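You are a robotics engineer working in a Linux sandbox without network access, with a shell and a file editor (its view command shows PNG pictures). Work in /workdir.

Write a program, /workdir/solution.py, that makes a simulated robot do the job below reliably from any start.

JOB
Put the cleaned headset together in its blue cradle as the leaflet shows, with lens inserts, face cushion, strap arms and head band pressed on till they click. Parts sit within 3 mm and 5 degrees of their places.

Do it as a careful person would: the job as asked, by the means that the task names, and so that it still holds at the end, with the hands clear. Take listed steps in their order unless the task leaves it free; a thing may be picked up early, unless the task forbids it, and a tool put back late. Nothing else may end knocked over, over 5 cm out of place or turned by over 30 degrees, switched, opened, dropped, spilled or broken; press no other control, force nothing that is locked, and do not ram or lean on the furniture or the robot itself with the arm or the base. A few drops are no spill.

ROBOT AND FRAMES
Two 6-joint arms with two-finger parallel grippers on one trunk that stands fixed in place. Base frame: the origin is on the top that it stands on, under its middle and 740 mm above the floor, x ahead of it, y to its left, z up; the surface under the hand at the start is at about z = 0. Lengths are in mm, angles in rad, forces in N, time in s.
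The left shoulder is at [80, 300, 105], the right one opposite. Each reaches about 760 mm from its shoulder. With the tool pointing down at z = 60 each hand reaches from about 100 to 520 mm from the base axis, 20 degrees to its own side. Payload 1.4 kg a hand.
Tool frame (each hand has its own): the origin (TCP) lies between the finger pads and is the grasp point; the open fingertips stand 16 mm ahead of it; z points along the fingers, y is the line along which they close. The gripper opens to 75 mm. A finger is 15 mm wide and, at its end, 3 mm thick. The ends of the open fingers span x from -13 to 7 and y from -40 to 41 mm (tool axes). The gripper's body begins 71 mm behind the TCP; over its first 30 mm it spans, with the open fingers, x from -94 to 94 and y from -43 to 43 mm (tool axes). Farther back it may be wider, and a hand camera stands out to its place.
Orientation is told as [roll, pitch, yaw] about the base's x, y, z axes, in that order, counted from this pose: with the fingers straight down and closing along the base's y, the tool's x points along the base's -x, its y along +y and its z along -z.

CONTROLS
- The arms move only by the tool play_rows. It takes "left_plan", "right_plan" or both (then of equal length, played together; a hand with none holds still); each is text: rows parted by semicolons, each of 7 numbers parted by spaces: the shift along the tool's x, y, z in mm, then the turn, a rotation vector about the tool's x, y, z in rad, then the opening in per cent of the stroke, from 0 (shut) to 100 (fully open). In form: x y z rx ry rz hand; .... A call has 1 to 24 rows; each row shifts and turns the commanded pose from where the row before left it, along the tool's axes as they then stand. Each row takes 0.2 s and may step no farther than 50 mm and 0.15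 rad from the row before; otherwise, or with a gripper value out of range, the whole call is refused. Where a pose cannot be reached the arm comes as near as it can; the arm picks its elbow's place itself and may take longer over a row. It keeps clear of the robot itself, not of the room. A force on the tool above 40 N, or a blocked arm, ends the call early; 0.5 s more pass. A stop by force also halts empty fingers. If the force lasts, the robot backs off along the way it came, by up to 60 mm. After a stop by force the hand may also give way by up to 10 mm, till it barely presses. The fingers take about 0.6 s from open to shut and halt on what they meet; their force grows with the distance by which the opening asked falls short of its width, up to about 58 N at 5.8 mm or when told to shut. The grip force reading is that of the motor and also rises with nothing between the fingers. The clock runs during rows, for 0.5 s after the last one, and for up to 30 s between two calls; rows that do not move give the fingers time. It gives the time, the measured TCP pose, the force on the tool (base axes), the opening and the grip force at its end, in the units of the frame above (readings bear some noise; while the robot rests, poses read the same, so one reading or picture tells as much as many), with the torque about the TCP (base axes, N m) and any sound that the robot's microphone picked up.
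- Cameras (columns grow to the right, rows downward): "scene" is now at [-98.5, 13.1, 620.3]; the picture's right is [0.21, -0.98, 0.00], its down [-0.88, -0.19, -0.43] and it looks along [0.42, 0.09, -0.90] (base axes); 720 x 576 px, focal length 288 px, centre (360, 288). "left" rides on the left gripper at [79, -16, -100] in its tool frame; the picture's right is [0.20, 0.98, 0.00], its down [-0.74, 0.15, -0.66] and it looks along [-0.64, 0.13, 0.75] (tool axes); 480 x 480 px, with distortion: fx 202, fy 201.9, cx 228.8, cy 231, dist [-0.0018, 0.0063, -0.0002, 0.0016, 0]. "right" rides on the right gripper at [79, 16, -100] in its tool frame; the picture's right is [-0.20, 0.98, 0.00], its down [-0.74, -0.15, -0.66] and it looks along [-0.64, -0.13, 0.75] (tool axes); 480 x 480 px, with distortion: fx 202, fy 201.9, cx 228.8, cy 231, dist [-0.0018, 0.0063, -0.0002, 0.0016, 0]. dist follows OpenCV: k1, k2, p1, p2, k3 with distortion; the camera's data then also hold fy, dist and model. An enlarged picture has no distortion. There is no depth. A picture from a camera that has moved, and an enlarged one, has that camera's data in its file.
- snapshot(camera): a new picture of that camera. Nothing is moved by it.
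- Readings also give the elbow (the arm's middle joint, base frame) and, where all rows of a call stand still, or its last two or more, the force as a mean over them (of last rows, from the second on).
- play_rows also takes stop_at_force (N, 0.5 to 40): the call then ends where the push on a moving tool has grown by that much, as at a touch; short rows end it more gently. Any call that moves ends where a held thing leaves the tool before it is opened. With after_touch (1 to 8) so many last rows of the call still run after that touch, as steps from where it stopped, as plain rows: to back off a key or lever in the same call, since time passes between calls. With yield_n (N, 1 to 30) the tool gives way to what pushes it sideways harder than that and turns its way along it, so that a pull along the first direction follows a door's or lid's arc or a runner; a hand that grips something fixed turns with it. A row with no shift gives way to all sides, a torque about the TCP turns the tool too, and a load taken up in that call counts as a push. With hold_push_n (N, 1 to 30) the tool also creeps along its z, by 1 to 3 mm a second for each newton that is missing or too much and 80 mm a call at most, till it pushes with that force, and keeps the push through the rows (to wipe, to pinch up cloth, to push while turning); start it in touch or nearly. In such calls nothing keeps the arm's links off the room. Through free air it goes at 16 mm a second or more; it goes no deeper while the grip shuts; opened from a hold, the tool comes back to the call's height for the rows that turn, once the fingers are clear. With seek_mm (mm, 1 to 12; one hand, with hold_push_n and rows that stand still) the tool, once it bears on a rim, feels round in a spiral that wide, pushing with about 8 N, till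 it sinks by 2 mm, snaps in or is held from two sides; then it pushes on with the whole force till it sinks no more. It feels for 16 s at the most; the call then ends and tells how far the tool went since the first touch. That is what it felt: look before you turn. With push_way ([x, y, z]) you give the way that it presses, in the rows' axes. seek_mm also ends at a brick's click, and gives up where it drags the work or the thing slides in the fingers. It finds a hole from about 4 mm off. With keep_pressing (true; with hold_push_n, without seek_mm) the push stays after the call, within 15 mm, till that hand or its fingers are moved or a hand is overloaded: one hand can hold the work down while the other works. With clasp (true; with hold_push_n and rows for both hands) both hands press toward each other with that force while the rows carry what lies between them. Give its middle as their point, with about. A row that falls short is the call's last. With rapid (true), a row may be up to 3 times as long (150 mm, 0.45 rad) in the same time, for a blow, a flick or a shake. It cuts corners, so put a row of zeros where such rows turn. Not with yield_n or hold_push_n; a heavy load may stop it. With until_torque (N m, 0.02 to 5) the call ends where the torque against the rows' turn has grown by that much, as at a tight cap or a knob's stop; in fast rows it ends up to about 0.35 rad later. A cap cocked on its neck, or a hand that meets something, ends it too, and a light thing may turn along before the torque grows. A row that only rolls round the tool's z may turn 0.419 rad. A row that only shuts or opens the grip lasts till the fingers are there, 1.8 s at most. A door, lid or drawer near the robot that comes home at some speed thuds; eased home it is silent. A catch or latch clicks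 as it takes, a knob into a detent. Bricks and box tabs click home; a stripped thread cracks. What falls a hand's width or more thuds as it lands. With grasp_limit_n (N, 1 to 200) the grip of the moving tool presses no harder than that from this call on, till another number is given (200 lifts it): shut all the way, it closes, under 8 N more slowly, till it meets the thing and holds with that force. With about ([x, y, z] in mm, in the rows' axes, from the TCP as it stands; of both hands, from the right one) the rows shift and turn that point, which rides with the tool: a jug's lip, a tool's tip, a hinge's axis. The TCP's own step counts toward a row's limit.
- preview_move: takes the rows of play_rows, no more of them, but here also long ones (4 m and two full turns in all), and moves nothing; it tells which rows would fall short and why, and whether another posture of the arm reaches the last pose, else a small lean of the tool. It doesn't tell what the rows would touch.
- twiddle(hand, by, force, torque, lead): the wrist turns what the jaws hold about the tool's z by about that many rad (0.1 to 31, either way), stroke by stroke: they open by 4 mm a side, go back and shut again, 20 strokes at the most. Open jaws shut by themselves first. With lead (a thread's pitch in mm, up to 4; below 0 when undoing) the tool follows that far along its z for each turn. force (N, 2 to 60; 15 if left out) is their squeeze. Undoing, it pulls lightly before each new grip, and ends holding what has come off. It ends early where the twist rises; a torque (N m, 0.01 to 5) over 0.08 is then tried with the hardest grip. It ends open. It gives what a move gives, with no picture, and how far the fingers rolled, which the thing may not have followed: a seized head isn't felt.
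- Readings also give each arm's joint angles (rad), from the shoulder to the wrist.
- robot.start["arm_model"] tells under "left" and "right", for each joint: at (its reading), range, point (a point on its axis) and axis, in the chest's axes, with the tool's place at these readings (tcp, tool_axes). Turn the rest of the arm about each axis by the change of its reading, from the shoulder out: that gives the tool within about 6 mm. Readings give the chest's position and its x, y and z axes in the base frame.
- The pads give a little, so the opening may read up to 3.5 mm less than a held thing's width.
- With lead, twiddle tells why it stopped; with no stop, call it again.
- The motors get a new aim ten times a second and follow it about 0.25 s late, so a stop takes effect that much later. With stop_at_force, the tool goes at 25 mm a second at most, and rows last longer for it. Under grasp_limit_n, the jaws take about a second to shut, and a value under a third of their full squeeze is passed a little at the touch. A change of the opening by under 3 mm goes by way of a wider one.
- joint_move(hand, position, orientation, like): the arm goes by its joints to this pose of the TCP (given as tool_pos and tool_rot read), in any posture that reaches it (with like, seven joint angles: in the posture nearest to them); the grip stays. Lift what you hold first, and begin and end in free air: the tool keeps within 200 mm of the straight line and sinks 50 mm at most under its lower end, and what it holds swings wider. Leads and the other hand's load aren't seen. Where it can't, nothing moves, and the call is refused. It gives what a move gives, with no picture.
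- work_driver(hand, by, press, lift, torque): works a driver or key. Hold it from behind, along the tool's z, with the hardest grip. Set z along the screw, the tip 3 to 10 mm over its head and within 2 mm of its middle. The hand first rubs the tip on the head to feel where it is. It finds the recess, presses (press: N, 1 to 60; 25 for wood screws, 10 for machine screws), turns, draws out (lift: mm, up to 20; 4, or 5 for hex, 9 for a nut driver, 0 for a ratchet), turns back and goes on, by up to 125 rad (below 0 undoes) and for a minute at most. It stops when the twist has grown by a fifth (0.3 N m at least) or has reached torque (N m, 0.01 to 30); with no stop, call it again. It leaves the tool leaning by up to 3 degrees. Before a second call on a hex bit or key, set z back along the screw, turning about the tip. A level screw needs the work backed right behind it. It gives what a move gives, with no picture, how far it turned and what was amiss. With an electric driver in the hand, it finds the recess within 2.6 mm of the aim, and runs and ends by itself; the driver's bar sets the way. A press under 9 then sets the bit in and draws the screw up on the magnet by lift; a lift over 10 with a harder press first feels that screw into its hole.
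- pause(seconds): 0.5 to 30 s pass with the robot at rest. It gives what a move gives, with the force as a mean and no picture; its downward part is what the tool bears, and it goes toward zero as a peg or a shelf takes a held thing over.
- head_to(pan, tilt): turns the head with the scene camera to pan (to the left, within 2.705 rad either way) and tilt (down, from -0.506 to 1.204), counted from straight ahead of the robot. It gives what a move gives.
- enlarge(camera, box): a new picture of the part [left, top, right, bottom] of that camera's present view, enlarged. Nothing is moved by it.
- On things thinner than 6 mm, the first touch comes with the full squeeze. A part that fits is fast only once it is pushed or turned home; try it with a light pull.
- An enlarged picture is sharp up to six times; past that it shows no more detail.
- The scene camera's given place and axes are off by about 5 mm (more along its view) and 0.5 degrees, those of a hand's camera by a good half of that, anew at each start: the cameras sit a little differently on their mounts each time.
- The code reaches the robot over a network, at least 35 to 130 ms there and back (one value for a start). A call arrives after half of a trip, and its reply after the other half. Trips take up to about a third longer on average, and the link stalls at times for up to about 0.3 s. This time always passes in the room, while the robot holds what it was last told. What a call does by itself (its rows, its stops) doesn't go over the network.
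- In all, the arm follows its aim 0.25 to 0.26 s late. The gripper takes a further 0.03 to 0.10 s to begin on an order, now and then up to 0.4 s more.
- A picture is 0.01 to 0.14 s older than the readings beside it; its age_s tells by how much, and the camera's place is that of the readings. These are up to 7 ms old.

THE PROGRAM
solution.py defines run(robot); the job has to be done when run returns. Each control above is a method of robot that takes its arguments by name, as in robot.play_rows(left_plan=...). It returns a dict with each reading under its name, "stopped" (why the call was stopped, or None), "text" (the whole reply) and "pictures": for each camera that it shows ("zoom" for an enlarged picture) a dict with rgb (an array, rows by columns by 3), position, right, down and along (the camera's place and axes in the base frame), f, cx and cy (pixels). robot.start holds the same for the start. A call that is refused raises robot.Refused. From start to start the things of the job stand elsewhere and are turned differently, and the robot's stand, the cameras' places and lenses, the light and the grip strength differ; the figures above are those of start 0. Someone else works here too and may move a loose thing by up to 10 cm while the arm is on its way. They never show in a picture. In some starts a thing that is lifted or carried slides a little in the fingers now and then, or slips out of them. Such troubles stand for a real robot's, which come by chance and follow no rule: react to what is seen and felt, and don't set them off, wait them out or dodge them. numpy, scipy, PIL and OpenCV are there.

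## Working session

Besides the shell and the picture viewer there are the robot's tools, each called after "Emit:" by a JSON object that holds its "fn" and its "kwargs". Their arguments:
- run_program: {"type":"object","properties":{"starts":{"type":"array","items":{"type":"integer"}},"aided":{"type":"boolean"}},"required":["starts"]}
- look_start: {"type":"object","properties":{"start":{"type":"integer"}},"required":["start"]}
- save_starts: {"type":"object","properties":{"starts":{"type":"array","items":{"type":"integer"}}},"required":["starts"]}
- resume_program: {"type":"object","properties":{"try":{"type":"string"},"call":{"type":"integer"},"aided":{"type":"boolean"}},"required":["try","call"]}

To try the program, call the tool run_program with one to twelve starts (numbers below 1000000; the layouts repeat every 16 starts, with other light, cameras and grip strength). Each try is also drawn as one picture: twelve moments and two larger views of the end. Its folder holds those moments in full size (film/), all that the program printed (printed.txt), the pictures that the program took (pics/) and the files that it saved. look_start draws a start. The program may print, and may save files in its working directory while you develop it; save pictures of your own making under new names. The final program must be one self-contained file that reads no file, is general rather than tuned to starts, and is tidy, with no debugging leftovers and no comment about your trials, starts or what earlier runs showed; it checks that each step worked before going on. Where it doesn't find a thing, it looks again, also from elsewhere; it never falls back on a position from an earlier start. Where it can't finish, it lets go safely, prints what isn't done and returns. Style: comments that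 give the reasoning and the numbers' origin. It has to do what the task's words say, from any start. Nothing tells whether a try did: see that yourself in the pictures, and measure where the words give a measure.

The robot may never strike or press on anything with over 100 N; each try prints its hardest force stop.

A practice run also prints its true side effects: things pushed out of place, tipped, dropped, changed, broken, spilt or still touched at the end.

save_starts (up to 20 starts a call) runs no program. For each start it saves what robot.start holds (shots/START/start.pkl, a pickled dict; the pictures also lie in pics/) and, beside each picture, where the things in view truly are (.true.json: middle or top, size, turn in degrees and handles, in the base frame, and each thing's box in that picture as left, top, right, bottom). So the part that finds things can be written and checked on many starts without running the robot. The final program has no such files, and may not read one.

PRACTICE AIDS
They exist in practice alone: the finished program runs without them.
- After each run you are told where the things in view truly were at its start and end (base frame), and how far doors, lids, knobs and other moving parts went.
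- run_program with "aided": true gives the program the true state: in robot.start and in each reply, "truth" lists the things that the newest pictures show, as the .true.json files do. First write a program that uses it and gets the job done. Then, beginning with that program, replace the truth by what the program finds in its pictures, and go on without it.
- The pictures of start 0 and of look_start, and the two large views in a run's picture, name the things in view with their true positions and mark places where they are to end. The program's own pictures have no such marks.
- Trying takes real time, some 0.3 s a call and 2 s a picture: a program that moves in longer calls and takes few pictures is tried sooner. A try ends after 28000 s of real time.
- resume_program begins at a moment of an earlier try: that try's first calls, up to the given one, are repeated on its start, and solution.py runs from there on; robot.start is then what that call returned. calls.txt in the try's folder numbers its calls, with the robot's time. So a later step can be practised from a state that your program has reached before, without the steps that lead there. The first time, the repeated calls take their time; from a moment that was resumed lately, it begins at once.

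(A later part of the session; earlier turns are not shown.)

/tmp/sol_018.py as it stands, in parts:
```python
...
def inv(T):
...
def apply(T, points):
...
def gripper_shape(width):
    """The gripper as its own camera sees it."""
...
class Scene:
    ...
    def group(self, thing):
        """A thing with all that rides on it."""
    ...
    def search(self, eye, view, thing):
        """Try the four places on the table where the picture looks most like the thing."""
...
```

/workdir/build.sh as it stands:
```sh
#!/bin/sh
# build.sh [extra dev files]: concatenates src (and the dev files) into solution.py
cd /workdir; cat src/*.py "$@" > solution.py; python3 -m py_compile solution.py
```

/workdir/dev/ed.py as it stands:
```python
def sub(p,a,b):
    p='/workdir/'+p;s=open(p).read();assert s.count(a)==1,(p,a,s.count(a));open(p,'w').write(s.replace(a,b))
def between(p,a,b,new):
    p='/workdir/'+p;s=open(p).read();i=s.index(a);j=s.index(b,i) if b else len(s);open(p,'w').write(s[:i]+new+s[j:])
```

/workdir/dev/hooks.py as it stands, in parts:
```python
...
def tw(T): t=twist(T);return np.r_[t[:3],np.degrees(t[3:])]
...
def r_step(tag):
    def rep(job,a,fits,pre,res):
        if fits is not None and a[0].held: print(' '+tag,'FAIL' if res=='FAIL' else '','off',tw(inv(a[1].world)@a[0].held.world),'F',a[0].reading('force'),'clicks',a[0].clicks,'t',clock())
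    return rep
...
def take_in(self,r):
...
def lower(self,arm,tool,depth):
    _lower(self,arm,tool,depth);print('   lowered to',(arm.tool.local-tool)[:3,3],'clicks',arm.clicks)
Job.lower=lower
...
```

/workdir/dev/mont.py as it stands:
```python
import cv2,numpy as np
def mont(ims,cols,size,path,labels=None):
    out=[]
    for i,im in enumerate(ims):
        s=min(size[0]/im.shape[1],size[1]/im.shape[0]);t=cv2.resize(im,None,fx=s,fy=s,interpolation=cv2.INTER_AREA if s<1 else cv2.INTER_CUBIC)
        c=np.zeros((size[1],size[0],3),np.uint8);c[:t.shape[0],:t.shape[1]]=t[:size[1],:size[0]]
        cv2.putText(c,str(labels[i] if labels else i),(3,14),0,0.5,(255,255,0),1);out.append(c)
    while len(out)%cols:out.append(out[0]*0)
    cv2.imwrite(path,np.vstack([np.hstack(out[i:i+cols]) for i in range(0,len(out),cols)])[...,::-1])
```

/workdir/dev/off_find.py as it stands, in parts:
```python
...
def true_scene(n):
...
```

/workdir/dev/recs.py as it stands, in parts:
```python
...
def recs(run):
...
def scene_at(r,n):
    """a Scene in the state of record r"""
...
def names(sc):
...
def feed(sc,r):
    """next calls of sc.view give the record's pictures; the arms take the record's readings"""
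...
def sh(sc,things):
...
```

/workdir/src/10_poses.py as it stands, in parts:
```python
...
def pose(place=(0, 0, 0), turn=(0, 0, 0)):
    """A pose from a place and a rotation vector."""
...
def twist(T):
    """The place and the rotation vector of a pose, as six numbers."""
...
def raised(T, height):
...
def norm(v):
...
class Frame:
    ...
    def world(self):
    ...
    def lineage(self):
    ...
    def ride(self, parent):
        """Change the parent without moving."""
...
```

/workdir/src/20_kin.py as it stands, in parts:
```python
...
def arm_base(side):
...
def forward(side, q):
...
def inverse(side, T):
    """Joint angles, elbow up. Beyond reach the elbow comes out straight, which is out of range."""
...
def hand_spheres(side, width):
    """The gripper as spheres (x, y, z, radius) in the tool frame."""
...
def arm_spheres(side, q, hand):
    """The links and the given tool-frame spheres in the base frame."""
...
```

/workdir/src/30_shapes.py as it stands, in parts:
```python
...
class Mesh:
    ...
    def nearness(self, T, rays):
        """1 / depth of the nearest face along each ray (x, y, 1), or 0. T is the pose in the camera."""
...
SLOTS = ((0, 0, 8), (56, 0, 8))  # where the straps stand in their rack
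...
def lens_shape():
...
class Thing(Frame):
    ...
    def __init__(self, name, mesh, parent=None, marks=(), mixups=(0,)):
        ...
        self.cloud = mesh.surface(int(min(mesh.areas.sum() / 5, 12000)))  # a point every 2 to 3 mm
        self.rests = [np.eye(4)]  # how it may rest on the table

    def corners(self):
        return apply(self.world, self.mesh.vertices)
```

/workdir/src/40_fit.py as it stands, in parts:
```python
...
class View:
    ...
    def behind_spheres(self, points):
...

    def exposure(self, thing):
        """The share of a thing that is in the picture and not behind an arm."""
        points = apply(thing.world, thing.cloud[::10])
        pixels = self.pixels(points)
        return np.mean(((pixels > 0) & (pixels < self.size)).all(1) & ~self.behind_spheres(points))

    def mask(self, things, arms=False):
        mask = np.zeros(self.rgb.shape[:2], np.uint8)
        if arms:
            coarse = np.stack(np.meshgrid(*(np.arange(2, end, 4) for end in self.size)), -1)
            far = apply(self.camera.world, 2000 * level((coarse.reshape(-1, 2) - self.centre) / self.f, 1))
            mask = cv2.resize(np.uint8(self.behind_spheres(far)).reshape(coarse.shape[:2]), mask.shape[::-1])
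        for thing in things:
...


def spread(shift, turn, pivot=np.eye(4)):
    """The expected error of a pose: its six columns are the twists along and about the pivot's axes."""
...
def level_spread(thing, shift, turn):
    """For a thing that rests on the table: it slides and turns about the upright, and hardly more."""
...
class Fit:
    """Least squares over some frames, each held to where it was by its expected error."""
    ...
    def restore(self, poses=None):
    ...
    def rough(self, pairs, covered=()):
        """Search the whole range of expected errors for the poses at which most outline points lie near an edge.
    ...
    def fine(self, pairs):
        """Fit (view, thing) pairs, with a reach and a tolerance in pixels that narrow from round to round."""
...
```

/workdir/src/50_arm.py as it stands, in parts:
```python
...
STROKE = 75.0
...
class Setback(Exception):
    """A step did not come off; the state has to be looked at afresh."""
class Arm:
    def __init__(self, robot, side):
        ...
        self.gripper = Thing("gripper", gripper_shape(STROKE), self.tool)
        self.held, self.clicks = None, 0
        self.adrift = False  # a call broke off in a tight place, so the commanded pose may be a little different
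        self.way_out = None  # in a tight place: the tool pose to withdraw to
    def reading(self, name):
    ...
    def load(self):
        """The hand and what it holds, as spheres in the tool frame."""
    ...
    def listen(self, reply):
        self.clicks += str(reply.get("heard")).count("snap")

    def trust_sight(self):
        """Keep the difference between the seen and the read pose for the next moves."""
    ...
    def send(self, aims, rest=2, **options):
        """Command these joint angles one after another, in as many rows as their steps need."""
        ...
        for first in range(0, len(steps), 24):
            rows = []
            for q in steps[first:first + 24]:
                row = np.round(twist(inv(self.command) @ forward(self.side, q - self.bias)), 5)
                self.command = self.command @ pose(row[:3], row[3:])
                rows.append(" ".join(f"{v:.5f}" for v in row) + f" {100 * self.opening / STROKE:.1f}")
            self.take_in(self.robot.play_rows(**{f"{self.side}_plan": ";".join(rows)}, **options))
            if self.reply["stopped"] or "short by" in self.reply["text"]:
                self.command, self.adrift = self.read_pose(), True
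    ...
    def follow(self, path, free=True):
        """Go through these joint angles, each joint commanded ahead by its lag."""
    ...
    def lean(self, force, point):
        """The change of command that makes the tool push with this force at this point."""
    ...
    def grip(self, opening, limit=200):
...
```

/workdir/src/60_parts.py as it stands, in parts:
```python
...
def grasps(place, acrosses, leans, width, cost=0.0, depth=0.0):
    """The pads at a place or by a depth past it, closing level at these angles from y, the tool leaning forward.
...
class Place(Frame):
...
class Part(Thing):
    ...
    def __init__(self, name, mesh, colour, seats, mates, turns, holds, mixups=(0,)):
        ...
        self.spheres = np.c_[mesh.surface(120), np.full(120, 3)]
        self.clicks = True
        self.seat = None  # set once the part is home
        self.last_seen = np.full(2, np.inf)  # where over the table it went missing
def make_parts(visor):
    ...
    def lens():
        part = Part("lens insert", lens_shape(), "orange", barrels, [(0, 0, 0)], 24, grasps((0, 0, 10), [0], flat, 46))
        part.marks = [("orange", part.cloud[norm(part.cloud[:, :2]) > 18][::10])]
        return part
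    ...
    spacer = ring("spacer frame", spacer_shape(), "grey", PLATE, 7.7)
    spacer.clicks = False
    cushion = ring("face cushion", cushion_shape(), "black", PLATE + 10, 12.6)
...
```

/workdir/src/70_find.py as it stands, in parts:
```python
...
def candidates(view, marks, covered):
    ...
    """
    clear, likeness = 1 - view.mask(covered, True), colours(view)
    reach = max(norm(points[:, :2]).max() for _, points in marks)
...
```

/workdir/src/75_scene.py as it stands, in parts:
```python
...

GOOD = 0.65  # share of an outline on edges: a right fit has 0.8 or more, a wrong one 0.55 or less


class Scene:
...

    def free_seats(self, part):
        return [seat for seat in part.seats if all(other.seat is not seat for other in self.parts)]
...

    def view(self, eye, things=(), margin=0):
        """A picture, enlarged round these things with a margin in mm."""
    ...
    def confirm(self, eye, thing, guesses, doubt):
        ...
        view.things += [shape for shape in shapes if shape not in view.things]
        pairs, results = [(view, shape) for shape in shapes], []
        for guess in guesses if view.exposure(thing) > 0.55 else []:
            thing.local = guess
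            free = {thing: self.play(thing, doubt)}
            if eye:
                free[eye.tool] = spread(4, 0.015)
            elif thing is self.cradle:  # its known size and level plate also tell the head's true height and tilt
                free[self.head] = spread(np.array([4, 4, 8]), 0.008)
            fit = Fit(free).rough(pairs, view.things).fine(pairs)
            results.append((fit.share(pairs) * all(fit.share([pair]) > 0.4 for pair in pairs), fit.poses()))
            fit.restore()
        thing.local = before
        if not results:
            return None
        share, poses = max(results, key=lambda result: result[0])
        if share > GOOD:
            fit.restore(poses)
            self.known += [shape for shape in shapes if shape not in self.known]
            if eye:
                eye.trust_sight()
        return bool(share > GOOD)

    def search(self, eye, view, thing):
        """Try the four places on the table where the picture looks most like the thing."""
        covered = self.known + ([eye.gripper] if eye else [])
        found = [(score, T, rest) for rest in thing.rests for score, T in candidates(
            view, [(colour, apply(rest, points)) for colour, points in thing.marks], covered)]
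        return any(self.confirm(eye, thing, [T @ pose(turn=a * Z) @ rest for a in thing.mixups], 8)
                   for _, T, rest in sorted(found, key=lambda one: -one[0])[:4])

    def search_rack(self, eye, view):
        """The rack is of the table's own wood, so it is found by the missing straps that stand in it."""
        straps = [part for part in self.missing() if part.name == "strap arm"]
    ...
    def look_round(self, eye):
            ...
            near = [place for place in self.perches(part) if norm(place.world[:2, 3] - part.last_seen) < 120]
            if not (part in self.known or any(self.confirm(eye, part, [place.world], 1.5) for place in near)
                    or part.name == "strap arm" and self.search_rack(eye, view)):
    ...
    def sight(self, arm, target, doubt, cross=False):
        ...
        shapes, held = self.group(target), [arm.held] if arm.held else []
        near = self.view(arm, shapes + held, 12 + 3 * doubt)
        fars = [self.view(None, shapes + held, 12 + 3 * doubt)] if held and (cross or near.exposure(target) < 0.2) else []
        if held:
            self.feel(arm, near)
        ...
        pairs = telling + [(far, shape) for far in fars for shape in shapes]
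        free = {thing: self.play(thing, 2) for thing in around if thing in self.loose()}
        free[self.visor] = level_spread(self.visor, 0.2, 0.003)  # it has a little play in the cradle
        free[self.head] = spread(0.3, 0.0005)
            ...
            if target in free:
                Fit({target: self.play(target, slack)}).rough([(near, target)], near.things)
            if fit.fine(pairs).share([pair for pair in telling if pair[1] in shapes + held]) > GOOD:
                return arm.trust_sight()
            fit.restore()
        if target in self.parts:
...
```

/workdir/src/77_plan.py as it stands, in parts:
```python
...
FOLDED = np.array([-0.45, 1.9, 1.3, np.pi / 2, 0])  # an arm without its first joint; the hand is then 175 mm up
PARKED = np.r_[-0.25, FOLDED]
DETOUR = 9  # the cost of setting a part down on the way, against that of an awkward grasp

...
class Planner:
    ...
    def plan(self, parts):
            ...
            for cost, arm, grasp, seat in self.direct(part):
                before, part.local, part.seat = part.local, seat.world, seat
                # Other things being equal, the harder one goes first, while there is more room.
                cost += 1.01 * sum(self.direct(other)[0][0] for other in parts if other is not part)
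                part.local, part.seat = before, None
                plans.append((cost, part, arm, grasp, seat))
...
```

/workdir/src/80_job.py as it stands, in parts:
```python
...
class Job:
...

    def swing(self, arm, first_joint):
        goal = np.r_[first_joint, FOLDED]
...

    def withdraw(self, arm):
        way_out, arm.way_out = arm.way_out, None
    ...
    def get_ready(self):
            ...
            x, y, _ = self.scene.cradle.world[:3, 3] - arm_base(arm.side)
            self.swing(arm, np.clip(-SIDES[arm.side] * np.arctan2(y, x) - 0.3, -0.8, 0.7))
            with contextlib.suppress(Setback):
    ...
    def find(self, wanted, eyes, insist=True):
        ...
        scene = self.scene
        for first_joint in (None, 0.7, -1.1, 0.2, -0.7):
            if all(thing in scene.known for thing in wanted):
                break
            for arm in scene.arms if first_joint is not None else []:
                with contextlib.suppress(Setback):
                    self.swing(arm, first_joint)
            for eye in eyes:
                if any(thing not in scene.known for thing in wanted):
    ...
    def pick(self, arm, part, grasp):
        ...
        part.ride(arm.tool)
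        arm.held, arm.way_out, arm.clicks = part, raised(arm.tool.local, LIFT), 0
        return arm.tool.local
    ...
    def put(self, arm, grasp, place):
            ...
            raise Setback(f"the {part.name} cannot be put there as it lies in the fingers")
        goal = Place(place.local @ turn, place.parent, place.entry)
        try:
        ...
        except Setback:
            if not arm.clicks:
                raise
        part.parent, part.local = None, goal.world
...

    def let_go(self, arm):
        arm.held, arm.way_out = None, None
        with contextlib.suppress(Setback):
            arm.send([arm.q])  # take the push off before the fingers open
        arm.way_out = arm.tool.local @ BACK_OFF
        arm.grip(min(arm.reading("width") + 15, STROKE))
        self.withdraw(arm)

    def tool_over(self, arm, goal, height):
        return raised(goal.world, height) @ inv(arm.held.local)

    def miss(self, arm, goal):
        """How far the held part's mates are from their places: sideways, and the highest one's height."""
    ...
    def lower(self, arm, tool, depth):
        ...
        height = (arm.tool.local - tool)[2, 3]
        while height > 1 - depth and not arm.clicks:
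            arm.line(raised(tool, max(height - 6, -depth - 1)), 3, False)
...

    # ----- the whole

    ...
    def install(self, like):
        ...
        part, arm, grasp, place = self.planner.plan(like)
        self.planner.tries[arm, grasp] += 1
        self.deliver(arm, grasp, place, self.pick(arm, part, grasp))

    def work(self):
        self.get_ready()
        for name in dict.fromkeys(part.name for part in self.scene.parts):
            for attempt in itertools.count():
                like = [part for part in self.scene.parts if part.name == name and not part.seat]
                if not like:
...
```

```bash
cd /workdir; cat > solution.py <<'E'
import numpy as np
def show(robot,tag,r):
    s=robot.snapshot(camera='scene')
    T=[t for t in s['truth'] if 'lens' in t['name'] and t['centre'][2]>30]
    print(tag,repr(r.get('heard')),r['left_tool_pos'],r['left_force'],r['left_width'],[(t['centre'],t['tilt'],t['foot_top_z']) for t in T])
def run(robot):
    def go(tag,rows,**k):
        r=robot.play_rows(left_plan=';'.join(rows),**k);show(robot,tag,r)
    Z=['0 0 0 0 0 0 0']
    go('all',['0 0 2 0 0 0 0']*3+Z*12+['0 0 0 0 0 0 80']*6)
    go('unload',['0 0 -6 0 0 0 80']*4+['0 0 0 0 0 0 80']*2)
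    go('grip+pull(snap,pop)',Z*8+['0 0 -6 0 0 0 0']*4+Z*4,grasp_limit_n=30)
    go('push(snap)',['0 0 6 0 0 0 0']*4+Z*4)
    go('pull,push(pop,snap)',['0 0 -6 0 0 0 0']*4+Z*4+['0 0 6 0 0 0 0']*4+Z*4)
    go('pull(pop)',['0 0 -6 0 0 0 0']*4+Z*4)
    go('push,pull,push(snap,pop,snap)',['0 0 8 0 0 0 0']*3+Z*4+['0 0 -8 0 0 0 0']*3+Z*4+['0 0 8 0 0 0 0']*3+Z*4)
    go('pull(pop)',['0 0 -6 0 0 0 0']*4+Z*4)
E
```

```text
(no output)
```

Emit:
{"fn": "resume_program", "kwargs": {"try": "018_start25", "call": 82, "aided": true}}

```text
start 25: the program ran to its end; ended at 194 s after 16 calls; force stops 0; side effects: hs lens0 is still touched; picture: runs/022_start25/film.png
truly, at the start (base frame, mm): spacer frame middle [290.0, 551.0, 5.0], turned -135.0 degrees; lens insert middle [163.0, 150.0, 7.0], turned 31.0 degrees; strap arm middle [263.0, 91.0, 68.0], turned -94.0 degrees; strap arm middle [259.0, 36.0, 68.0], turned -94.0 degrees; face cushion middle [409.0, -99.0, 16.0], turned -26.0 degrees; head band middle [197.0, -158.0, 46.0], turned 65.0 degrees; slotted block middle [261.0, 63.0, 15.0], turned -94.0 degrees; headset visor middle [310.0, 250.0, 39.0], turned -90.0 degrees
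truly, at the end (base frame, mm): spacer frame middle [290.0, 551.0, 5.0], turned -135.0 degrees; lens insert middle [316.0, 284.0, 67.0], turned 20.0 degrees; strap arm middle [263.0, 91.0, 68.0], turned -94.0 degrees; strap arm middle [259.0, 36.0, 68.0], turned -94.0 degrees; face cushion middle [409.0, -99.0, 16.0], turned -26.0 degrees; head band middle [197.0, -158.0, 46.0], turned 65.0 degrees; headset visor middle [311.0, 251.0, 39.0], turned -90.0 degrees; slotted block middle [261.0, 63.0, 15.0], turned -94.0 degrees; leaflet middle [596.0, 275.0, 133.0], turned -87.0 degrees
all None [317.9, 278.9, 66.5] [3.7, -1.6, 24.3] 59.6 [([314.0, 282.0, 60.0], 0, [53.0, 66.0])]
unload None [319.4, 278.8, 68.5] [-3.4, -1.7, 6.2] 59.8 [([314.0, 282.0, 60.0], 0, [53.0, 66.0])]
grip+pull(snap,pop) None [317.1, 286.1, 76.5] [-4.1, -1.1, -3.4] 44.3 [([316.0, 284.0, 67.0], 1, [60.0, 74.0])]
push(snap) 'snap' [316.4, 285.1, 68.0] [1.6, -0.8, 7.8] 44.3 [([315.0, 283.0, 60.0], 1, [53.0, 67.0])]
pull,push(pop,snap) None [316.4, 285.1, 67.9] [1.7, -0.3, 7.4] 44.3 [([315.0, 283.0, 60.0], 1, [53.0, 67.0])]
pull(pop) 'pop' [317.2, 285.8, 76.3] [-4.4, 0.7, -2.9] 44.3 [([317.0, 284.0, 67.0], 1, [60.0, 74.0])]
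push,pull,push(snap,pop,snap) 'snap' [316.5, 285.3, 67.8] [0.6, 0.2, 7.3] 44.3 [([315.0, 283.0, 60.0], 1, [53.0, 66.0])]
pull(pop) 'pop' [316.5, 285.8, 75.5] [-5.0, -0.3, -4.1] 44.3 [([316.0, 284.0, 67.0], 1, [60.0, 74.0])]
```

```bash
cd /workdir; cp /tmp/sol_018.py solution.py
cat > dev/tips.py <<'E'
exec(open('/workdir/dev/recs.py').read())
import re
gm=gripper_shape(44).vertices;gm=gm[gm[:,2]>-20]
rows=[]
for d in sorted(glob.glob('/workdir/runs/01[68]_*')):
    L=open(d+'/log.txt').read().split('\n')
    try: R={r['n']:r for r in recs(d.split('/')[-1])}
    except Exception as e: continue
    cur=None;last=None
    for i,l in enumerate(L):
        if l.startswith('=='): cur=l
        m=re.match(r'  sight \[(\d+)',l)
        if m: last=int(m.group(1))
        if l.startswith(' press') and 'lens' in cur and last in R:
            r=R[last];k=[k for k,p in r['parent'].items() if p in('left','right') and k[0]=='p']
            if not k: continue
            T=inv(r['local'][k[0]]);tip=apply(T,gm)[:,2].min();tilt=np.degrees(np.arccos(-T[2,2]))
            F=float(re.search(r'F \[.*, (.*)\]',l).group(1))
            rows.append((tip,F,tilt,'FAIL' in l,'pop' in L[i+1],d[-11:]))
for r in sorted(rows): print('%.1f F%.0f l%.0f'%r[:3],'FAIL'*r[3]+'POP'*r[4],end=' | ')
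E
python3 dev/tips.py
```

```text
1.0 F5 l0 FAIL | 1.1 F3 l1  | 1.2 F6 l0  | 1.2 F2 l1 FAIL | 1.2 F7 l1  | 1.3 F9 l0  | 1.3 F6 l0  | 1.4 F4 l0  | 1.4 F5 l0  | 1.5 F18 l1 POP | 1.6 F5 l1  | 1.6 F7 l0  | 1.7 F8 l1  | 1.7 F2 l0  | 1.7 F7 l0  | 1.8 F4 l0  | 1.9 F5 l1  | 1.9 F4 l1  | 2.0 F4 l0  | 2.0 F5 l0  | 2.0 F4 l0  | 2.0 F9 l1 POP | 2.1 F5 l0  | 2.1 F8 l0  | 2.1 F21 l1 POP | 2.1 F25 l0 POP | 2.2 F3 l0  | 2.2 F8 l1  | 2.4 F2 l1  | 2.5 F2 l0 POP | 2.5 F7 l15  | 2.5 F9 l0  | 2.5 F6 l0  | 2.8 F3 l0  | 2.9 F6 l0  | 2.9 F4 l0  | 3.0 F7 l1  | 3.0 F3 l0  | 3.0 F2 l1  | 3.1 F18 l15 POP | 3.1 F6 l15  | 3.2 F5 l0  | 3.2 F4 l0  | 3.4 F5 l17  | 3.4 F3 l15  | 4.3 F2 l0  | 4.3 F1 l16  | 4.5 F2 l1  | 5.0 F10 l0  | 
```

```bash
cd /workdir; cat dev/slides.py; python3 dev/slides.py 015 016 018 2>&1 | cut -c1-170 | head -50
```

```text
import sys,glob,re,numpy as np
for f in sorted(sum([glob.glob(f'/workdir/runs/{a}*/log.txt') for a in sys.argv[1:]],[])):
    part='';out=[]
    for l in open(f):
        if l.startswith('=='): part=re.sub(r'\[.*?\]','',l[3:]).split(' seat')[0].split(' STOP')[0].replace('  ',' ')
        if l.startswith(('  sight','  feel')):
            v=re.findall(r'\[([^\]]*)\]',l.split('|')[1])
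            if len(v)==2:
                t=np.array(v[1].split(),float)
                if np.linalg.norm(t[:3])>2.2 or np.linalg.norm(t[3:])>2.5: out.append(f'{part} {l.split()[0]}{l.split()[1]} {t}')
        if 'left the tool' in l and l.startswith('  >>'): out.append(part+' LOST')
    print(f.split('/')[-2],*out,sep='\n     ')
015_start16
     head band right w 33.5 lean 52 LOST
015_start17
     head band right w 33.5 lean 36 sight[116] [ 4.5  0.1  5.6  0.2  0.1 -0.2]
015_start18
     face cushion right w 12.6 lean 30 sight[74] [ 1.5 -0.2  2.1  0.7 -0.5 -0.2]
015_start19
     lens insert right w 46 lean 15 feel[27] [ 2.1 -0.1  1.7  0.   1.3  0.1]
     lens insert right w 46 lean 15 sight[30, [ 1.2  0.3 -2.6  0.3  0.1  0. ]
     spacer frame left w 7.7 lean 15 feel[65] [ 0.3  0.6  0.5 -2.6  0.2  0.2]
015_start20
     head band right w 33.5 lean 44 sight[109, [-0.5 -0.5  2.2 -0.3  0.5 -0.1]
015_start21
     head band left w 61.8 lean 36 feel[136] [-2.2  0.   1.4 -0.  -0.4  0. ]
016_start22
016_start23
016_start24
     head band right w 33.5 lean 44 sight[110, [-1.  -0.3  3.2 -0.4  1.1 -0.2]
016_start25
     lens insert left w 46 lean 15 feel[79] [-0.3  5.2  1.3 -0.7  0.1  0.2]
016_start26
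     lens insert left w 46 lean 0 feel[39] [ 0.8  1.9 -2.5 -0.7 -0.2  0.1]
     strap arm left w 22 lean 36 feel[81] [-2.6 -0.   0.3 -0.2  1.3  0.1]
016_start27
016_start28
     face cushion right w 12.6 lean 0 sight[114] [-0.1 -0.2  2.2  0.6  0.4 -0.5]
     strap arm right w 6 lean 36 sight[161] [ 1.7  0.1  1.5  0.4 -1.8 -0.8]
     head band left w 33.5 lean 52 sight[186, [ 3.7  0.5  4.1  0.4 -0.5  0.4]
016_start29
     face cushion right w 12.6 lean 0 feel[96] [-0.8  0.6  0.4 -0.9  0.2  4.5]
016_start30
016_start31
     lens insert left w 46 lean 15 feel[34] [ 0.4 -2.8  0.  -0.4  0.2  0. ]
016_start32
     head band right w 33.5 lean 44 sight[140] [ 3.7  0.1  2.8  0.9 -0.5  0.4]
     head band right w 33.5 lean 52 LOST
     head band right w 33.5 lean 44 sight[157] [ 2.5  0.   1.7  0.1 -0.   0.3]
016_start33
018_start16
     head band right w 33.5 lean 52 sight[133, [ 4.7  0.2  2.9  0.4 -2.7 -0. ]
018_start17
     face cushion right w 12.6 lean 15 sight[69] [-0.2  0.1  1.  -0.8 -2.8  0.1]
018_start18
     spacer frame left w 7.7 lean 0 feel[51] [-2.1  0.1  0.9 -3.2 -0.2 -0.2]
     spacer frame left w 7.7 lean 0 LOST
     head band left w 33.5 lean 36 feel[136] [ 2.1  0.6  3.8 -0.2 -2.3  0.2]
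018_start21
     face cushion left w 12.6 lean 15 feel[83] [ 3.3 -1.4 -1.1  0.2 -1.1 -1.7]
018_start23
018_start25
```

```bash
cd /workdir; cat > /tmp/a.py <<'E'
exec(open('/workdir/dev/off_find.py').read())
sc=true_scene(9);arm=sc.arms[0]
for p in [(-0.45,1.9,1.3),(-0.35,1.95,1.45),(-0.5,1.9,1.5),(-0.6,1.95,1.5),(-0.7,2.0,1.5),(-0.8,2.1,1.5),(-0.9,2.2,1.5),(-0.5,2.0,1.5),(-0.6,2.1,1.48)]:
    q=np.r_[0,p,np.pi/2,0];T=forward('left',q);C=T@arm.camera.local
    sp=arm_spheres('left',q,hand_spheres('left',75));low=(sp[len(LINKS):,2]-sp[len(LINKS):,3]).min()
    d=C[:3,:3]@[0,(480-231)/202,1];g=C[:3,3]-d*C[2,3]/d[2]
    print(p,'tcp',T[:3,3]-arm_base('left')*[1,1,0],'low %.0f'%low,'cam',C[:3,3]-arm_base('left')*[1,1,0],'nearest seen',g[:2]-arm_base('left')[:2])
E
python3 /tmp/a.py
```

```text
(-0.45, 1.9, 1.3) tcp [192.2   0.  192.9] low 177 cam [ 80.33 -17.55 255.56] nearest seen [-480.36 -145.11]
(-0.35, 1.95, 1.45) tcp [154.29   0.   162.5 ] low 146 cam [ 65.93 -17.55 255.42] nearest seen [-1923.85  -432.84]
(-0.5, 1.9, 1.5) tcp [139.44   0.   193.6 ] low 177 cam [ 38.19 -17.55 272.27] nearest seen [-917.06 -223.18]
(-0.6, 1.95, 1.5) tcp [123.78   0.   192.28] low 176 cam [ 18.73 -17.55 265.8 ] nearest seen [-763.21 -188.52]
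(-0.7, 2.0, 1.5) tcp [108.99   0.   189.11] low 173 cam [  0.39 -17.55 257.28] nearest seen [-648.16 -161.99]
(-0.8, 2.1, 1.5) tcp [ 89.68   0.   171.13] low 155 cam [-18.92 -17.55 239.3 ] nearest seen [-622.12 -151.89]
(-0.9, 2.2, 1.5) tcp [ 72.26   0.   151.3 ] low 135 cam [-36.34 -17.55 219.47] nearest seen [-589.56 -140.76]
(-0.5, 2.0, 1.5) tcp [123.93   0.   169.76] low 154 cam [ 31.03 -17.55 258.14] nearest seen [-1406.62  -319.92]
(-0.6, 2.1, 1.48) tcp [106.31   0.   155.82] low 140 cam [ 11.67 -17.55 242.33] nearest seen [-1198.28  -273.  ]
```

```bash
cd /workdir; sed -i 's|(480-231)/202|-231/202|' /tmp/a.py; python3 /tmp/a.py
```

```text
(-0.45, 1.9, 1.3) tcp [192.2   0.  192.9] low 177 cam [ 80.33 -17.55 255.56] nearest seen [147.94 -24.34]
(-0.35, 1.95, 1.45) tcp [154.29   0.   162.5 ] low 146 cam [ 65.93 -17.55 255.42] nearest seen [ 55.36 -24.12]
(-0.5, 1.9, 1.5) tcp [139.44   0.   193.6 ] low 177 cam [ 38.19 -17.55 272.27] nearest seen [ 67.88 -24.59]
(-0.6, 1.95, 1.5) tcp [123.78   0.   192.28] low 176 cam [ 18.73 -17.55 265.8 ] nearest seen [ 61.25 -24.47]
(-0.7, 2.0, 1.5) tcp [108.99   0.   189.11] low 173 cam [  0.39 -17.55 257.28] nearest seen [ 54.86 -24.31]
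(-0.8, 2.1, 1.5) tcp [ 89.68   0.   171.13] low 155 cam [-18.92 -17.55 239.3 ] nearest seen [ 31.74 -23.83]
(-0.9, 2.2, 1.5) tcp [ 72.26   0.   151.3 ] low 135 cam [-36.34 -17.55 219.47] nearest seen [ 10.13 -23.31]
(-0.5, 2.0, 1.5) tcp [123.93   0.   169.76] low 154 cam [ 31.03 -17.55 258.14] nearest seen [ 33.26 -24.18]
(-0.6, 2.1, 1.48) tcp [106.31   0.   155.82] low 140 cam [ 11.67 -17.55 242.33] nearest seen [ 18.61 -23.78]
```

```bash
cd /workdir; rm -rf /tmp/src_bak4; cp -r src /tmp/src_bak4; cat > /tmp/e.py <<'E'
exec(open('/workdir/dev/ed.py').read())
# ---- fit: exposure with occlusion
between('src/40_fit.py','    def exposure(self, thing):','    def mask(self','''    def exposure(self, thing):
        """The share of a thing that is in the picture, and hidden by nothing but itself and what rides on it."""
        to_camera = inv(self.camera.world)
        points = apply(thing.world, thing.cloud[::len(thing.cloud) // 100])
        pixels, local = self.pixels(points), apply(to_camera, points)
        k = np.flatnonzero(((pixels > 0) & (pixels < self.size)).all(1) & ~self.behind_spheres(points))
        for other in self.things:
            if thing not in other.lineage():
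                k = k[other.mesh.nearness(to_camera @ other.world, local[k, :2] / local[k, 2:]) < 1 / (local[k, 2] - 1.5)]
        return len(k) / len(points)

''')
sub('src/70_find.py','clear, likeness = 1 - view.mask(covered, True), colours(view)','clear, likeness = 1 - cv2.dilate(view.mask(covered, True), np.ones((5, 5), np.uint8)), colours(view)')
sub('src/30_shapes.py','''        self.rests = [np.eye(4)]  # how it may rest on the table
''','''        self.rests = [np.eye(4)]  # how it may rest on the table
        self.doubt = 2.0  # by how many mm its place may be wrong
''')
# ---- arm: latch state, refusal
sub('src/50_arm.py','''        self.held, self.clicks = None, 0
''','''        self.held, self.latched = None, False
''')
sub('src/50_arm.py','''        self.clicks += str(reply.get("heard")).count("snap")
''','''        """A catch snaps as it takes and pops as it lets go."""
        heard = str(reply.get("heard"))
        self.latched = "snap" in heard or self.latched and "pop" not in heard
''')
sub('src/50_arm.py','''            rows = []
            for q in steps[first:first + 24]:
                row = np.round(twist(inv(self.command) @ forward(self.side, q - self.bias)), 5)
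                self.command = self.command @ pose(row[:3], row[3:])
                rows.append(" ".join(f"{v:.5f}" for v in row) + f" {100 * self.opening / STROKE:.1f}")
            self.take_in(self.robot.play_rows(**{f"{self.side}_plan": ";".join(rows)}, **options))
''','''            rows, command = [], self.command
            for q in steps[first:first + 24]:
                row = np.round(twist(inv(command) @ forward(self.side, q - self.bias)), 5)
                command = command @ pose(row[:3], row[3:])
                rows.append(" ".join(f"{v:.5f}" for v in row) + f" {100 * self.opening / STROKE:.1f}")
            try:
                self.take_in(self.robot.play_rows(**{f"{self.side}_plan": ";".join(rows)}, **options))
            except self.robot.Refused as refusal:
                raise Setback(f"{self.side} arm: {refusal}") from None
            self.command = command
''')
# ---- parts
sub('src/60_parts.py','''        part = Part("lens insert", lens_shape(), "orange", barrels, [(0, 0, 0)], 24, grasps((0, 0, 10), [0], flat, 46))
''','''        # The fingertips stay 4.5 mm above its foot: if they meet the visor first, they take the push off the catch.
        holds = grasps((0, 0, 12), [0], flat, 46) + grasps((0, 0, 12), [0], [-30], 46, 2)
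        part = Part("lens insert", lens_shape(), "orange", barrels, [(0, 0, 0)], 24, holds)
''')
sub('src/60_parts.py','        self.clicks = True\n','        self.has_catch = True\n')
sub('src/60_parts.py','spacer.clicks = False','spacer.has_catch = False')
# ---- scene
between('src/75_scene.py','    def free_seats(self, part):','    def view(self','''    def taken(self, part, T):
        """Whether another part of the same kind is at this pose already."""
        return any(other.name == part.name and other is not part and norm(other.world[:3, 3] - T[:3, 3]) < 35
                   for other in self.known)

    def free_seats(self, part):
        return [seat for seat in part.seats if not self.taken(part, seat.world)]

    def perches(self, part):
        """Where a part can stand off the table: on the catch of a free seat, and a strap in a free slot."""
        places = [Place(raised(seat.local, 2), seat.parent, seat.entry - 2) for seat in part.seats]
        if part.name == "strap arm" and self.rack in self.known:
            places += [Place(pose(slot), self.rack, 22) for slot in SLOTS]
        return [place for place in places if not self.taken(part, place.world)]

    def play(self, thing, doubt):
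        """How a loose thing may differ from where it was seen. On a perch it can also lean and sit higher."""
        turn = max(doubt / 60, 0.04)
        if thing.corners()[:, 2].min() > 4:
            return spread(np.array([doubt, doubt, 1]), np.array([0.05, 0.05, turn]))
        return level_spread(thing, doubt, turn)

''')
between('src/75_scene.py','        pairs, results = [(view, shape) for shape in shapes], []','    def search(self','''        pairs, results = [(view, shape) for shape in shapes], []
        riders = {shape: self.play(shape, 1) for shape in shapes[1:] if shape in self.parts}  # straps rattle in the rack
        for guess in guesses if view.exposure(thing) > EXPOSED else []:
            thing.local = guess
            free = {thing: self.play(thing, doubt)}
            if eye:
                free[eye.tool] = spread(4, 0.015)
            elif thing is self.cradle:  # its known size and level plate also tell the head's true height and tilt
                free[self.head] = spread(np.array([4, 4, 8]), 0.008)
            fit = Fit({**free, **riders})
            Fit(free).rough(pairs, view.things)
            for rider, play in riders.items():
                Fit({rider: play}).rough([(view, rider)], view.things)
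            fit.fine(pairs)
            sound = view.exposure(thing) > EXPOSED - 0.1 and all(
                fit.share([(view, shape)]) > 0.4 and not self.taken(shape, shape.world) for shape in shapes)
            results.append((fit.share(pairs) * sound, fit.poses()))
            fit.restore()
        thing.local = before
        if not results:
            return None
        share, poses = max(results, key=lambda result: result[0])
        if share > GOOD:
            fit.restore(poses)
            self.known += [shape for shape in shapes if shape not in self.known]
            for shape in shapes:  # a hand's camera may point 2 degrees wrong
                shape.doubt = max(2, 0.035 * norm(shape.world[:3, 3] - eye.camera.world[:3, 3])) if eye else 2
            if eye:
                eye.trust_sight()
        return bool(share > GOOD)

''')
sub('src/75_scene.py','''a wrong one 0.55 or less
''','''a wrong one 0.55 or less
EXPOSED = 0.5  # with less of a thing in sight, a fit proves nothing
''')
sub('src/75_scene.py','self.confirm(eye, part, [place.world], 1.5)','self.confirm(eye, part, [place.world], 3)')
sub('src/75_scene.py','''        free = {thing: self.play(thing, 2) for thing in around if thing in self.loose()}
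''','''        free = {thing: self.play(thing, thing.doubt) for thing in around if thing in self.loose()}
''')
sub('src/75_scene.py','''                Fit({target: self.play(target, slack)}).rough([(near, target)], near.things)
            if fit.fine(pairs).share([pair for pair in telling if pair[1] in shapes + held]) > GOOD:
                return arm.trust_sight()
''','''                Fit({target: self.play(target, max(slack, target.doubt))}).rough([(near, target)], near.things)
            if fit.fine(pairs).share([pair for pair in telling if pair[1] in shapes + held]) > GOOD:
                target.doubt = 2
                return arm.trust_sight()
''')
sub('src/75_scene.py','''        near = self.view(arm, shapes + held, 12 + 3 * doubt)
        fars = [self.view(None, shapes + held, 12 + 3 * doubt)] if held and (cross or near.exposure(target) < 0.2) else []
''','''        margin = 12 + 3 * max(doubt, target.doubt - 2)
        near = self.view(arm, shapes + held, margin)
        fars = [self.view(None, shapes + held, margin)] if held and (cross or near.exposure(target) < 0.2) else []
''')
# ---- plan
sub('src/77_plan.py','''                before, part.local, part.seat = part.local, seat.world, seat
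''','''                before, part.local = part.local, seat.world
''')
sub('src/77_plan.py','part.local, part.seat = before, None','part.local = before')
sub('src/77_plan.py','''PARKED = np.r_[-0.25, FOLDED]
''','''STOOPED = np.array([-0.6, 1.97, 1.45, np.pi / 2, 0])  # as high, but its camera sees the table round the arm's own foot
PARKED = np.r_[-0.25, FOLDED]
LOOKOUTS = ([np.r_[first, FOLDED] for first in (0.7, -1.1)] + [np.r_[first, STOOPED] for first in (-0.9, 0, 0.9)]
            + [np.r_[first, FOLDED] for first in (0.2, -0.7)])
''')
# ---- job
between('src/80_job.py','    def swing(self','    def withdraw(self','''    def swing(self, arm, goal):
        if np.abs(arm.q - goal).max() < 0.1:
            return
        if self.scene.known:
            self.travel(arm, goal)
        else:
            arm.follow(np.linspace(arm.q, goal, 12)[1:])

    def park(self):
        for arm in self.scene.arms:
            self.swing(arm, PARKED)

    def approach(self, arm, tool, target):
        """Come down to a tool pose, given as a function, looking at the target on the way.

        Before the first look the hand may be 25 mm from where it is read, so that is taken 30 mm clear of everything.
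        Coming straight down also teaches the joints' lags for the lowering that follows.
        """
        def above(height):  # high up the wrist reaches its stop, and the tool leans forward instead
            return np.clip(inverse(arm.side, raised(tool(), height)) - arm.bias, LOWEST + 0.04, HIGHEST - 0.04) + arm.bias

        room = Room(self.scene, arm, arm.held)
        lift = max(range(18, 140, 8),
                   key=lambda by: min(room.gaps(arm_spheres(arm.side, above(by), arm.load())).min(), 30) - by / 30)
        self.travel(arm, above(lift))
        arm.way_out = arm.tool.local
        for doubt, end in ((7, lift / 2), (2, 0)) if lift > 36 else ((7, 0),):
            if target:
                self.scene.sight(arm, target, doubt)
            arm.follow(np.linspace(arm.q, above(end), 6)[1:])

''')
sub('src/80_job.py','self.swing(arm, np.clip(-SIDES[arm.side] * np.arctan2(y, x) - 0.3, -0.8, 0.7))','self.swing(arm, np.r_[np.clip(-SIDES[arm.side] * np.arctan2(y, x) - 0.3, -0.8, 0.7), FOLDED])')
sub('src/80_job.py','for first_joint in (None, 0.7, -1.1, 0.2, -0.7):','for lookout in [PARKED] + LOOKOUTS:')
sub('src/80_job.py','''            for arm in scene.arms if first_joint is not None else []:
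                with contextlib.suppress(Setback):
                    self.swing(arm, first_joint)
''','''            for arm in scene.arms:
                with contextlib.suppress(Setback):
                    self.swing(arm, lookout)
''')
sub('src/80_job.py','arm.held, arm.way_out, arm.clicks = part, raised(arm.tool.local, LIFT), 0','arm.held, arm.way_out, arm.latched = part, raised(arm.tool.local, LIFT), False')
between('src/80_job.py','        goal = Place(place.local @ turn','    def let_go(self','''        goal, flat = Place(place.local @ turn, place.parent, place.entry), False
        try:
            if place in part.seats:
                self.fit_on(arm, goal, 0)
                flat = self.press(arm, goal)
            elif place.parent:
                self.fit_on(arm, goal, 3)  # let go short of the catch
            else:
                self.set_down(arm, self.tool_over(arm, goal, 0), 12)
        except Setback:
            if not arm.latched:
                raise
        part.parent, part.local = None, goal.world
        self.let_go(arm)
        # Only a catch that still holds once the hand is off counts. Otherwise the part is loose, and is gripped anew.
        if arm.latched if part.has_catch else flat:
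            part.seat = place
            part.ride(scene.visor)
        elif place in part.seats:
            raise Setback(f"the {part.name} did not go home")

''')
sub('src/80_job.py','while height > 1 - depth and not arm.clicks:','while height > 1 - depth and not arm.latched:')
between('src/80_job.py','        if not arm.clicks:\n            scene.sight','    # ----- the whole','''        if not arm.latched:
            scene.sight(arm, target, 1.5, True)
            aside, above = self.miss(arm, goal)
            if aside > (5 if above < goal.entry - 3.5 else 1.5) or height and above > height + 8:
                raise Setback(f"the {part.name} did not slip on")  # it is beside a guide, or on top of one

    def press(self, arm, goal):
        """Press ever harder till it clicks or, if it has no catch, lies flat; tells whether it did."""
        part, aim = arm.held, arm.aim
        for force in (4, 8, 12, 16, 20, 24, 28, None):
            if arm.latched if part.has_catch else self.miss(arm, goal)[1] < 1.5:
                return True
            arm.send([aim + arm.lean(-force * Z, apply(part.world, part.mates).mean(0)) if force else arm.q])
        self.scene.sight(arm, self.scene.cradle, 1.5, True)
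        if self.miss(arm, goal)[1] > 4:  # too high to be let go
            raise Setback(f"the {part.name} is stuck on its guides")
        return False

''')
sub('src/80_job.py','''        self.planner.tries[arm, grasp] += 1
        self.deliver(arm, grasp, place, self.pick(arm, part, grasp))
''','''        self.planner.tries[arm, grasp] += 1
        try:
            origin = self.pick(arm, part, grasp)
        except Setback:
            self.planner.tries[arm, grasp] += 4 * (part in scene.known)  # if the part is there, the grasp is at fault
            raise
        self.deliver(arm, grasp, place, origin)
''')
sub('dev/hooks.py',"a[0].clicks,'t'","a[0].latched,'t'")
sub('dev/hooks.py',"'clicks',arm.clicks","'clicks',arm.latched")
E
python3 /tmp/e.py && grep -n "clicks" src/*.py; ./build.sh dev/hooks.py
```

```text
src/80_job.py:200:        """Press ever harder till it clicks or, if it has no catch, lies flat; tells whether it did."""
```

```bash
cd /workdir; cat > /tmp/e.py <<'E'
exec(open('/workdir/dev/ed.py').read())
sub('src/75_scene.py','max(doubt, target.doubt - 2)','max(doubt, target.doubt)')
between('src/80_job.py','        goal, flat = Place(place.local @ turn','    def let_go(self','''        goal, final, flat = Place(place.local @ turn, place.parent, place.entry), place in part.seats, False
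        try:
            if place.parent:
                self.fit_on(arm, goal, 0 if final else 3)  # on a stopover it is let go short of the catch
                flat = final and self.press(arm, goal)
                if self.miss(arm, goal)[1] > min(goal.entry / 2, 8):
                    raise Setback(f"the {part.name} sticks too high on its guides to be let go")
            else:
                self.set_down(arm, self.tool_over(arm, goal, 0), 12)
        except Setback:
            if not arm.latched:
                raise
        part.parent, part.local = None, goal.world
        self.let_go(arm)
        # Only a catch that still holds with the hand off counts. Otherwise the part is loose, and is gripped anew.
        if (arm.latched if part.has_catch else flat):
            part.seat = place
            part.ride(scene.visor)
        elif final:
            raise Setback(f"the {part.name} did not go home")

''')
between('src/80_job.py','    def let_go(self','    def tool_over(','''    def let_go(self, arm):
        arm.held, arm.way_out = None, None
        with contextlib.suppress(Setback):
            arm.send([arm.q])  # take the push off before the fingers open
        arm.way_out = arm.tool.local @ BACK_OFF
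        try:
            arm.grip(min(arm.reading("width") + 15, STROKE))
            self.withdraw(arm)
        except Setback as setback:
            self.recover(setback)

''')
sub('src/80_job.py','''            if aside > (5 if above < goal.entry - 3.5 else 1.5) or height and above > height + 8:
                raise Setback(f"the {part.name} did not slip on")  # it is beside a guide, or on top of one
''','''            if aside > (5 if above < goal.entry - 3.5 else 1.5):  # beside a guide, or on top of one
                raise Setback(f"the {part.name} did not slip on")
''')
sub('src/80_job.py','''        self.scene.sight(arm, self.scene.cradle, 1.5, True)
        if self.miss(arm, goal)[1] > 4:  # too high to be let go
            raise Setback(f"the {part.name} is stuck on its guides")
        return False
''','''        self.scene.sight(arm, self.scene.cradle, 1.5, True)
        return False
''')
E
python3 /tmp/e.py; ./build.sh dev/hooks.py
cat > /tmp/b.py <<'E'
exec(open('/workdir/dev/recs.py').read())
def replay(run,n,rec,fn):
    R={r['n']:r for r in recs(run)};r=R[rec];sc=scene_at(r,n);feed(sc,r);t=time.time();res=fn(sc,r);print(run,rec,res,'%.1fs'%(time.time()-t))
def conf(name,guess=None,doubt=3,mix=(0,)):
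    def fn(sc,r):
        F=names(sc);k=r['views'][0]['fitted'][0];th=F[k]
        if doubt==8: sc.known=[t for t in sc.known if t not in sc.group(th)]
        g=th.local
        res=sc.confirm(None,th,[g@pose(turn=a*Z) for a in mix],doubt)
        return k,res,'exposure %.2f'%sc.last[0].exposure(th),[tw(s.world) for s in sc.group(th)],sh(sc,sc.group(th))
    return fn
replay('018_start17',1,90,conf('strap'))
replay('018_start17',1,92,conf('strap'))
replay('018_start17',1,93,conf('rack',doubt=8))
replay('018_start17',1,97,conf('strap',doubt=8))
replay('018_start28',12,6,conf('rack',doubt=8))
replay('018_start28',12,7,conf('rack',doubt=8))
replay('018_start28',12,12,conf('strap',doubt=8))
E
python3 /tmp/b.py
```

```text
018_start17 90 ('p4', True, 'exposure 0.87', [array([ 217.97, -170.77,    8.67,   -4.94,   -2.56,  -96.53])], 'arm99') 0.2s
018_start17 92 ('p4', True, 'exposure 0.85', [array([ 219.12, -171.25,    7.83,   -4.71,   -2.97,  -96.37])], 'arm99') 0.2s
018_start17 93 ('rack', True, 'exposure 1.00', [array([ 220.41, -170.65,   -0.01,    0.01,   -0.01,   83.75]), array([ 219.94, -171.52,    7.88,   -3.33,    4.31,   83.52])], 'blo85 arm99') 0.4s
018_start17 97 ('p4', True, 'exposure 0.74', [array([537.2 , -47.38,   2.9 ,  69.4 ,  66.98, -71.66])], 'arm71') 0.2s
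018_start28 6 ('rack', True, 'exposure 1.00', [array([ 390.96, -227.49,   -0.  ,    0.  ,   -0.01,  -89.  ]), array([ 391.91, -283.41,    7.93,    1.68,    1.73,  -90.15]), array([ 390.65, -227.77,    7.86,   -0.13,    0.34,  -89.76])], 'blo90 arm93 arm95') 0.5s
018_start28 7 ('rack', True, 'exposure 1.00', [array([ 391.91, -283.48,   -0.  ,   -0.01,    0.01,   91.01]), array([ 390.63, -227.76,    7.89,    0.35,    0.14,   90.27]), array([ 391.86, -283.42,    7.92,    1.73,   -1.65,   89.86])], 'blo92 arm93 arm93') 0.5s
018_start28 12 ('p5', True, 'exposure 0.66', [array([530.27, 164.84,   2.9 ,  68.65,  67.47, -70.88])], 'arm75') 0.2s
```

```bash
cd /workdir; python3 - <<'E'
import cv2,sys
sys.path.insert(0,'dev')
from mont import mont
mont([cv2.imread(f)[...,::-1] for f in ('runs/018_start17/o097.jpg','runs/018_start28/o012.jpg','runs/018_start28/o004.jpg')],3,(520,416),'pics/v.png',[1,2,3])
E
```

```text
(no output)
```

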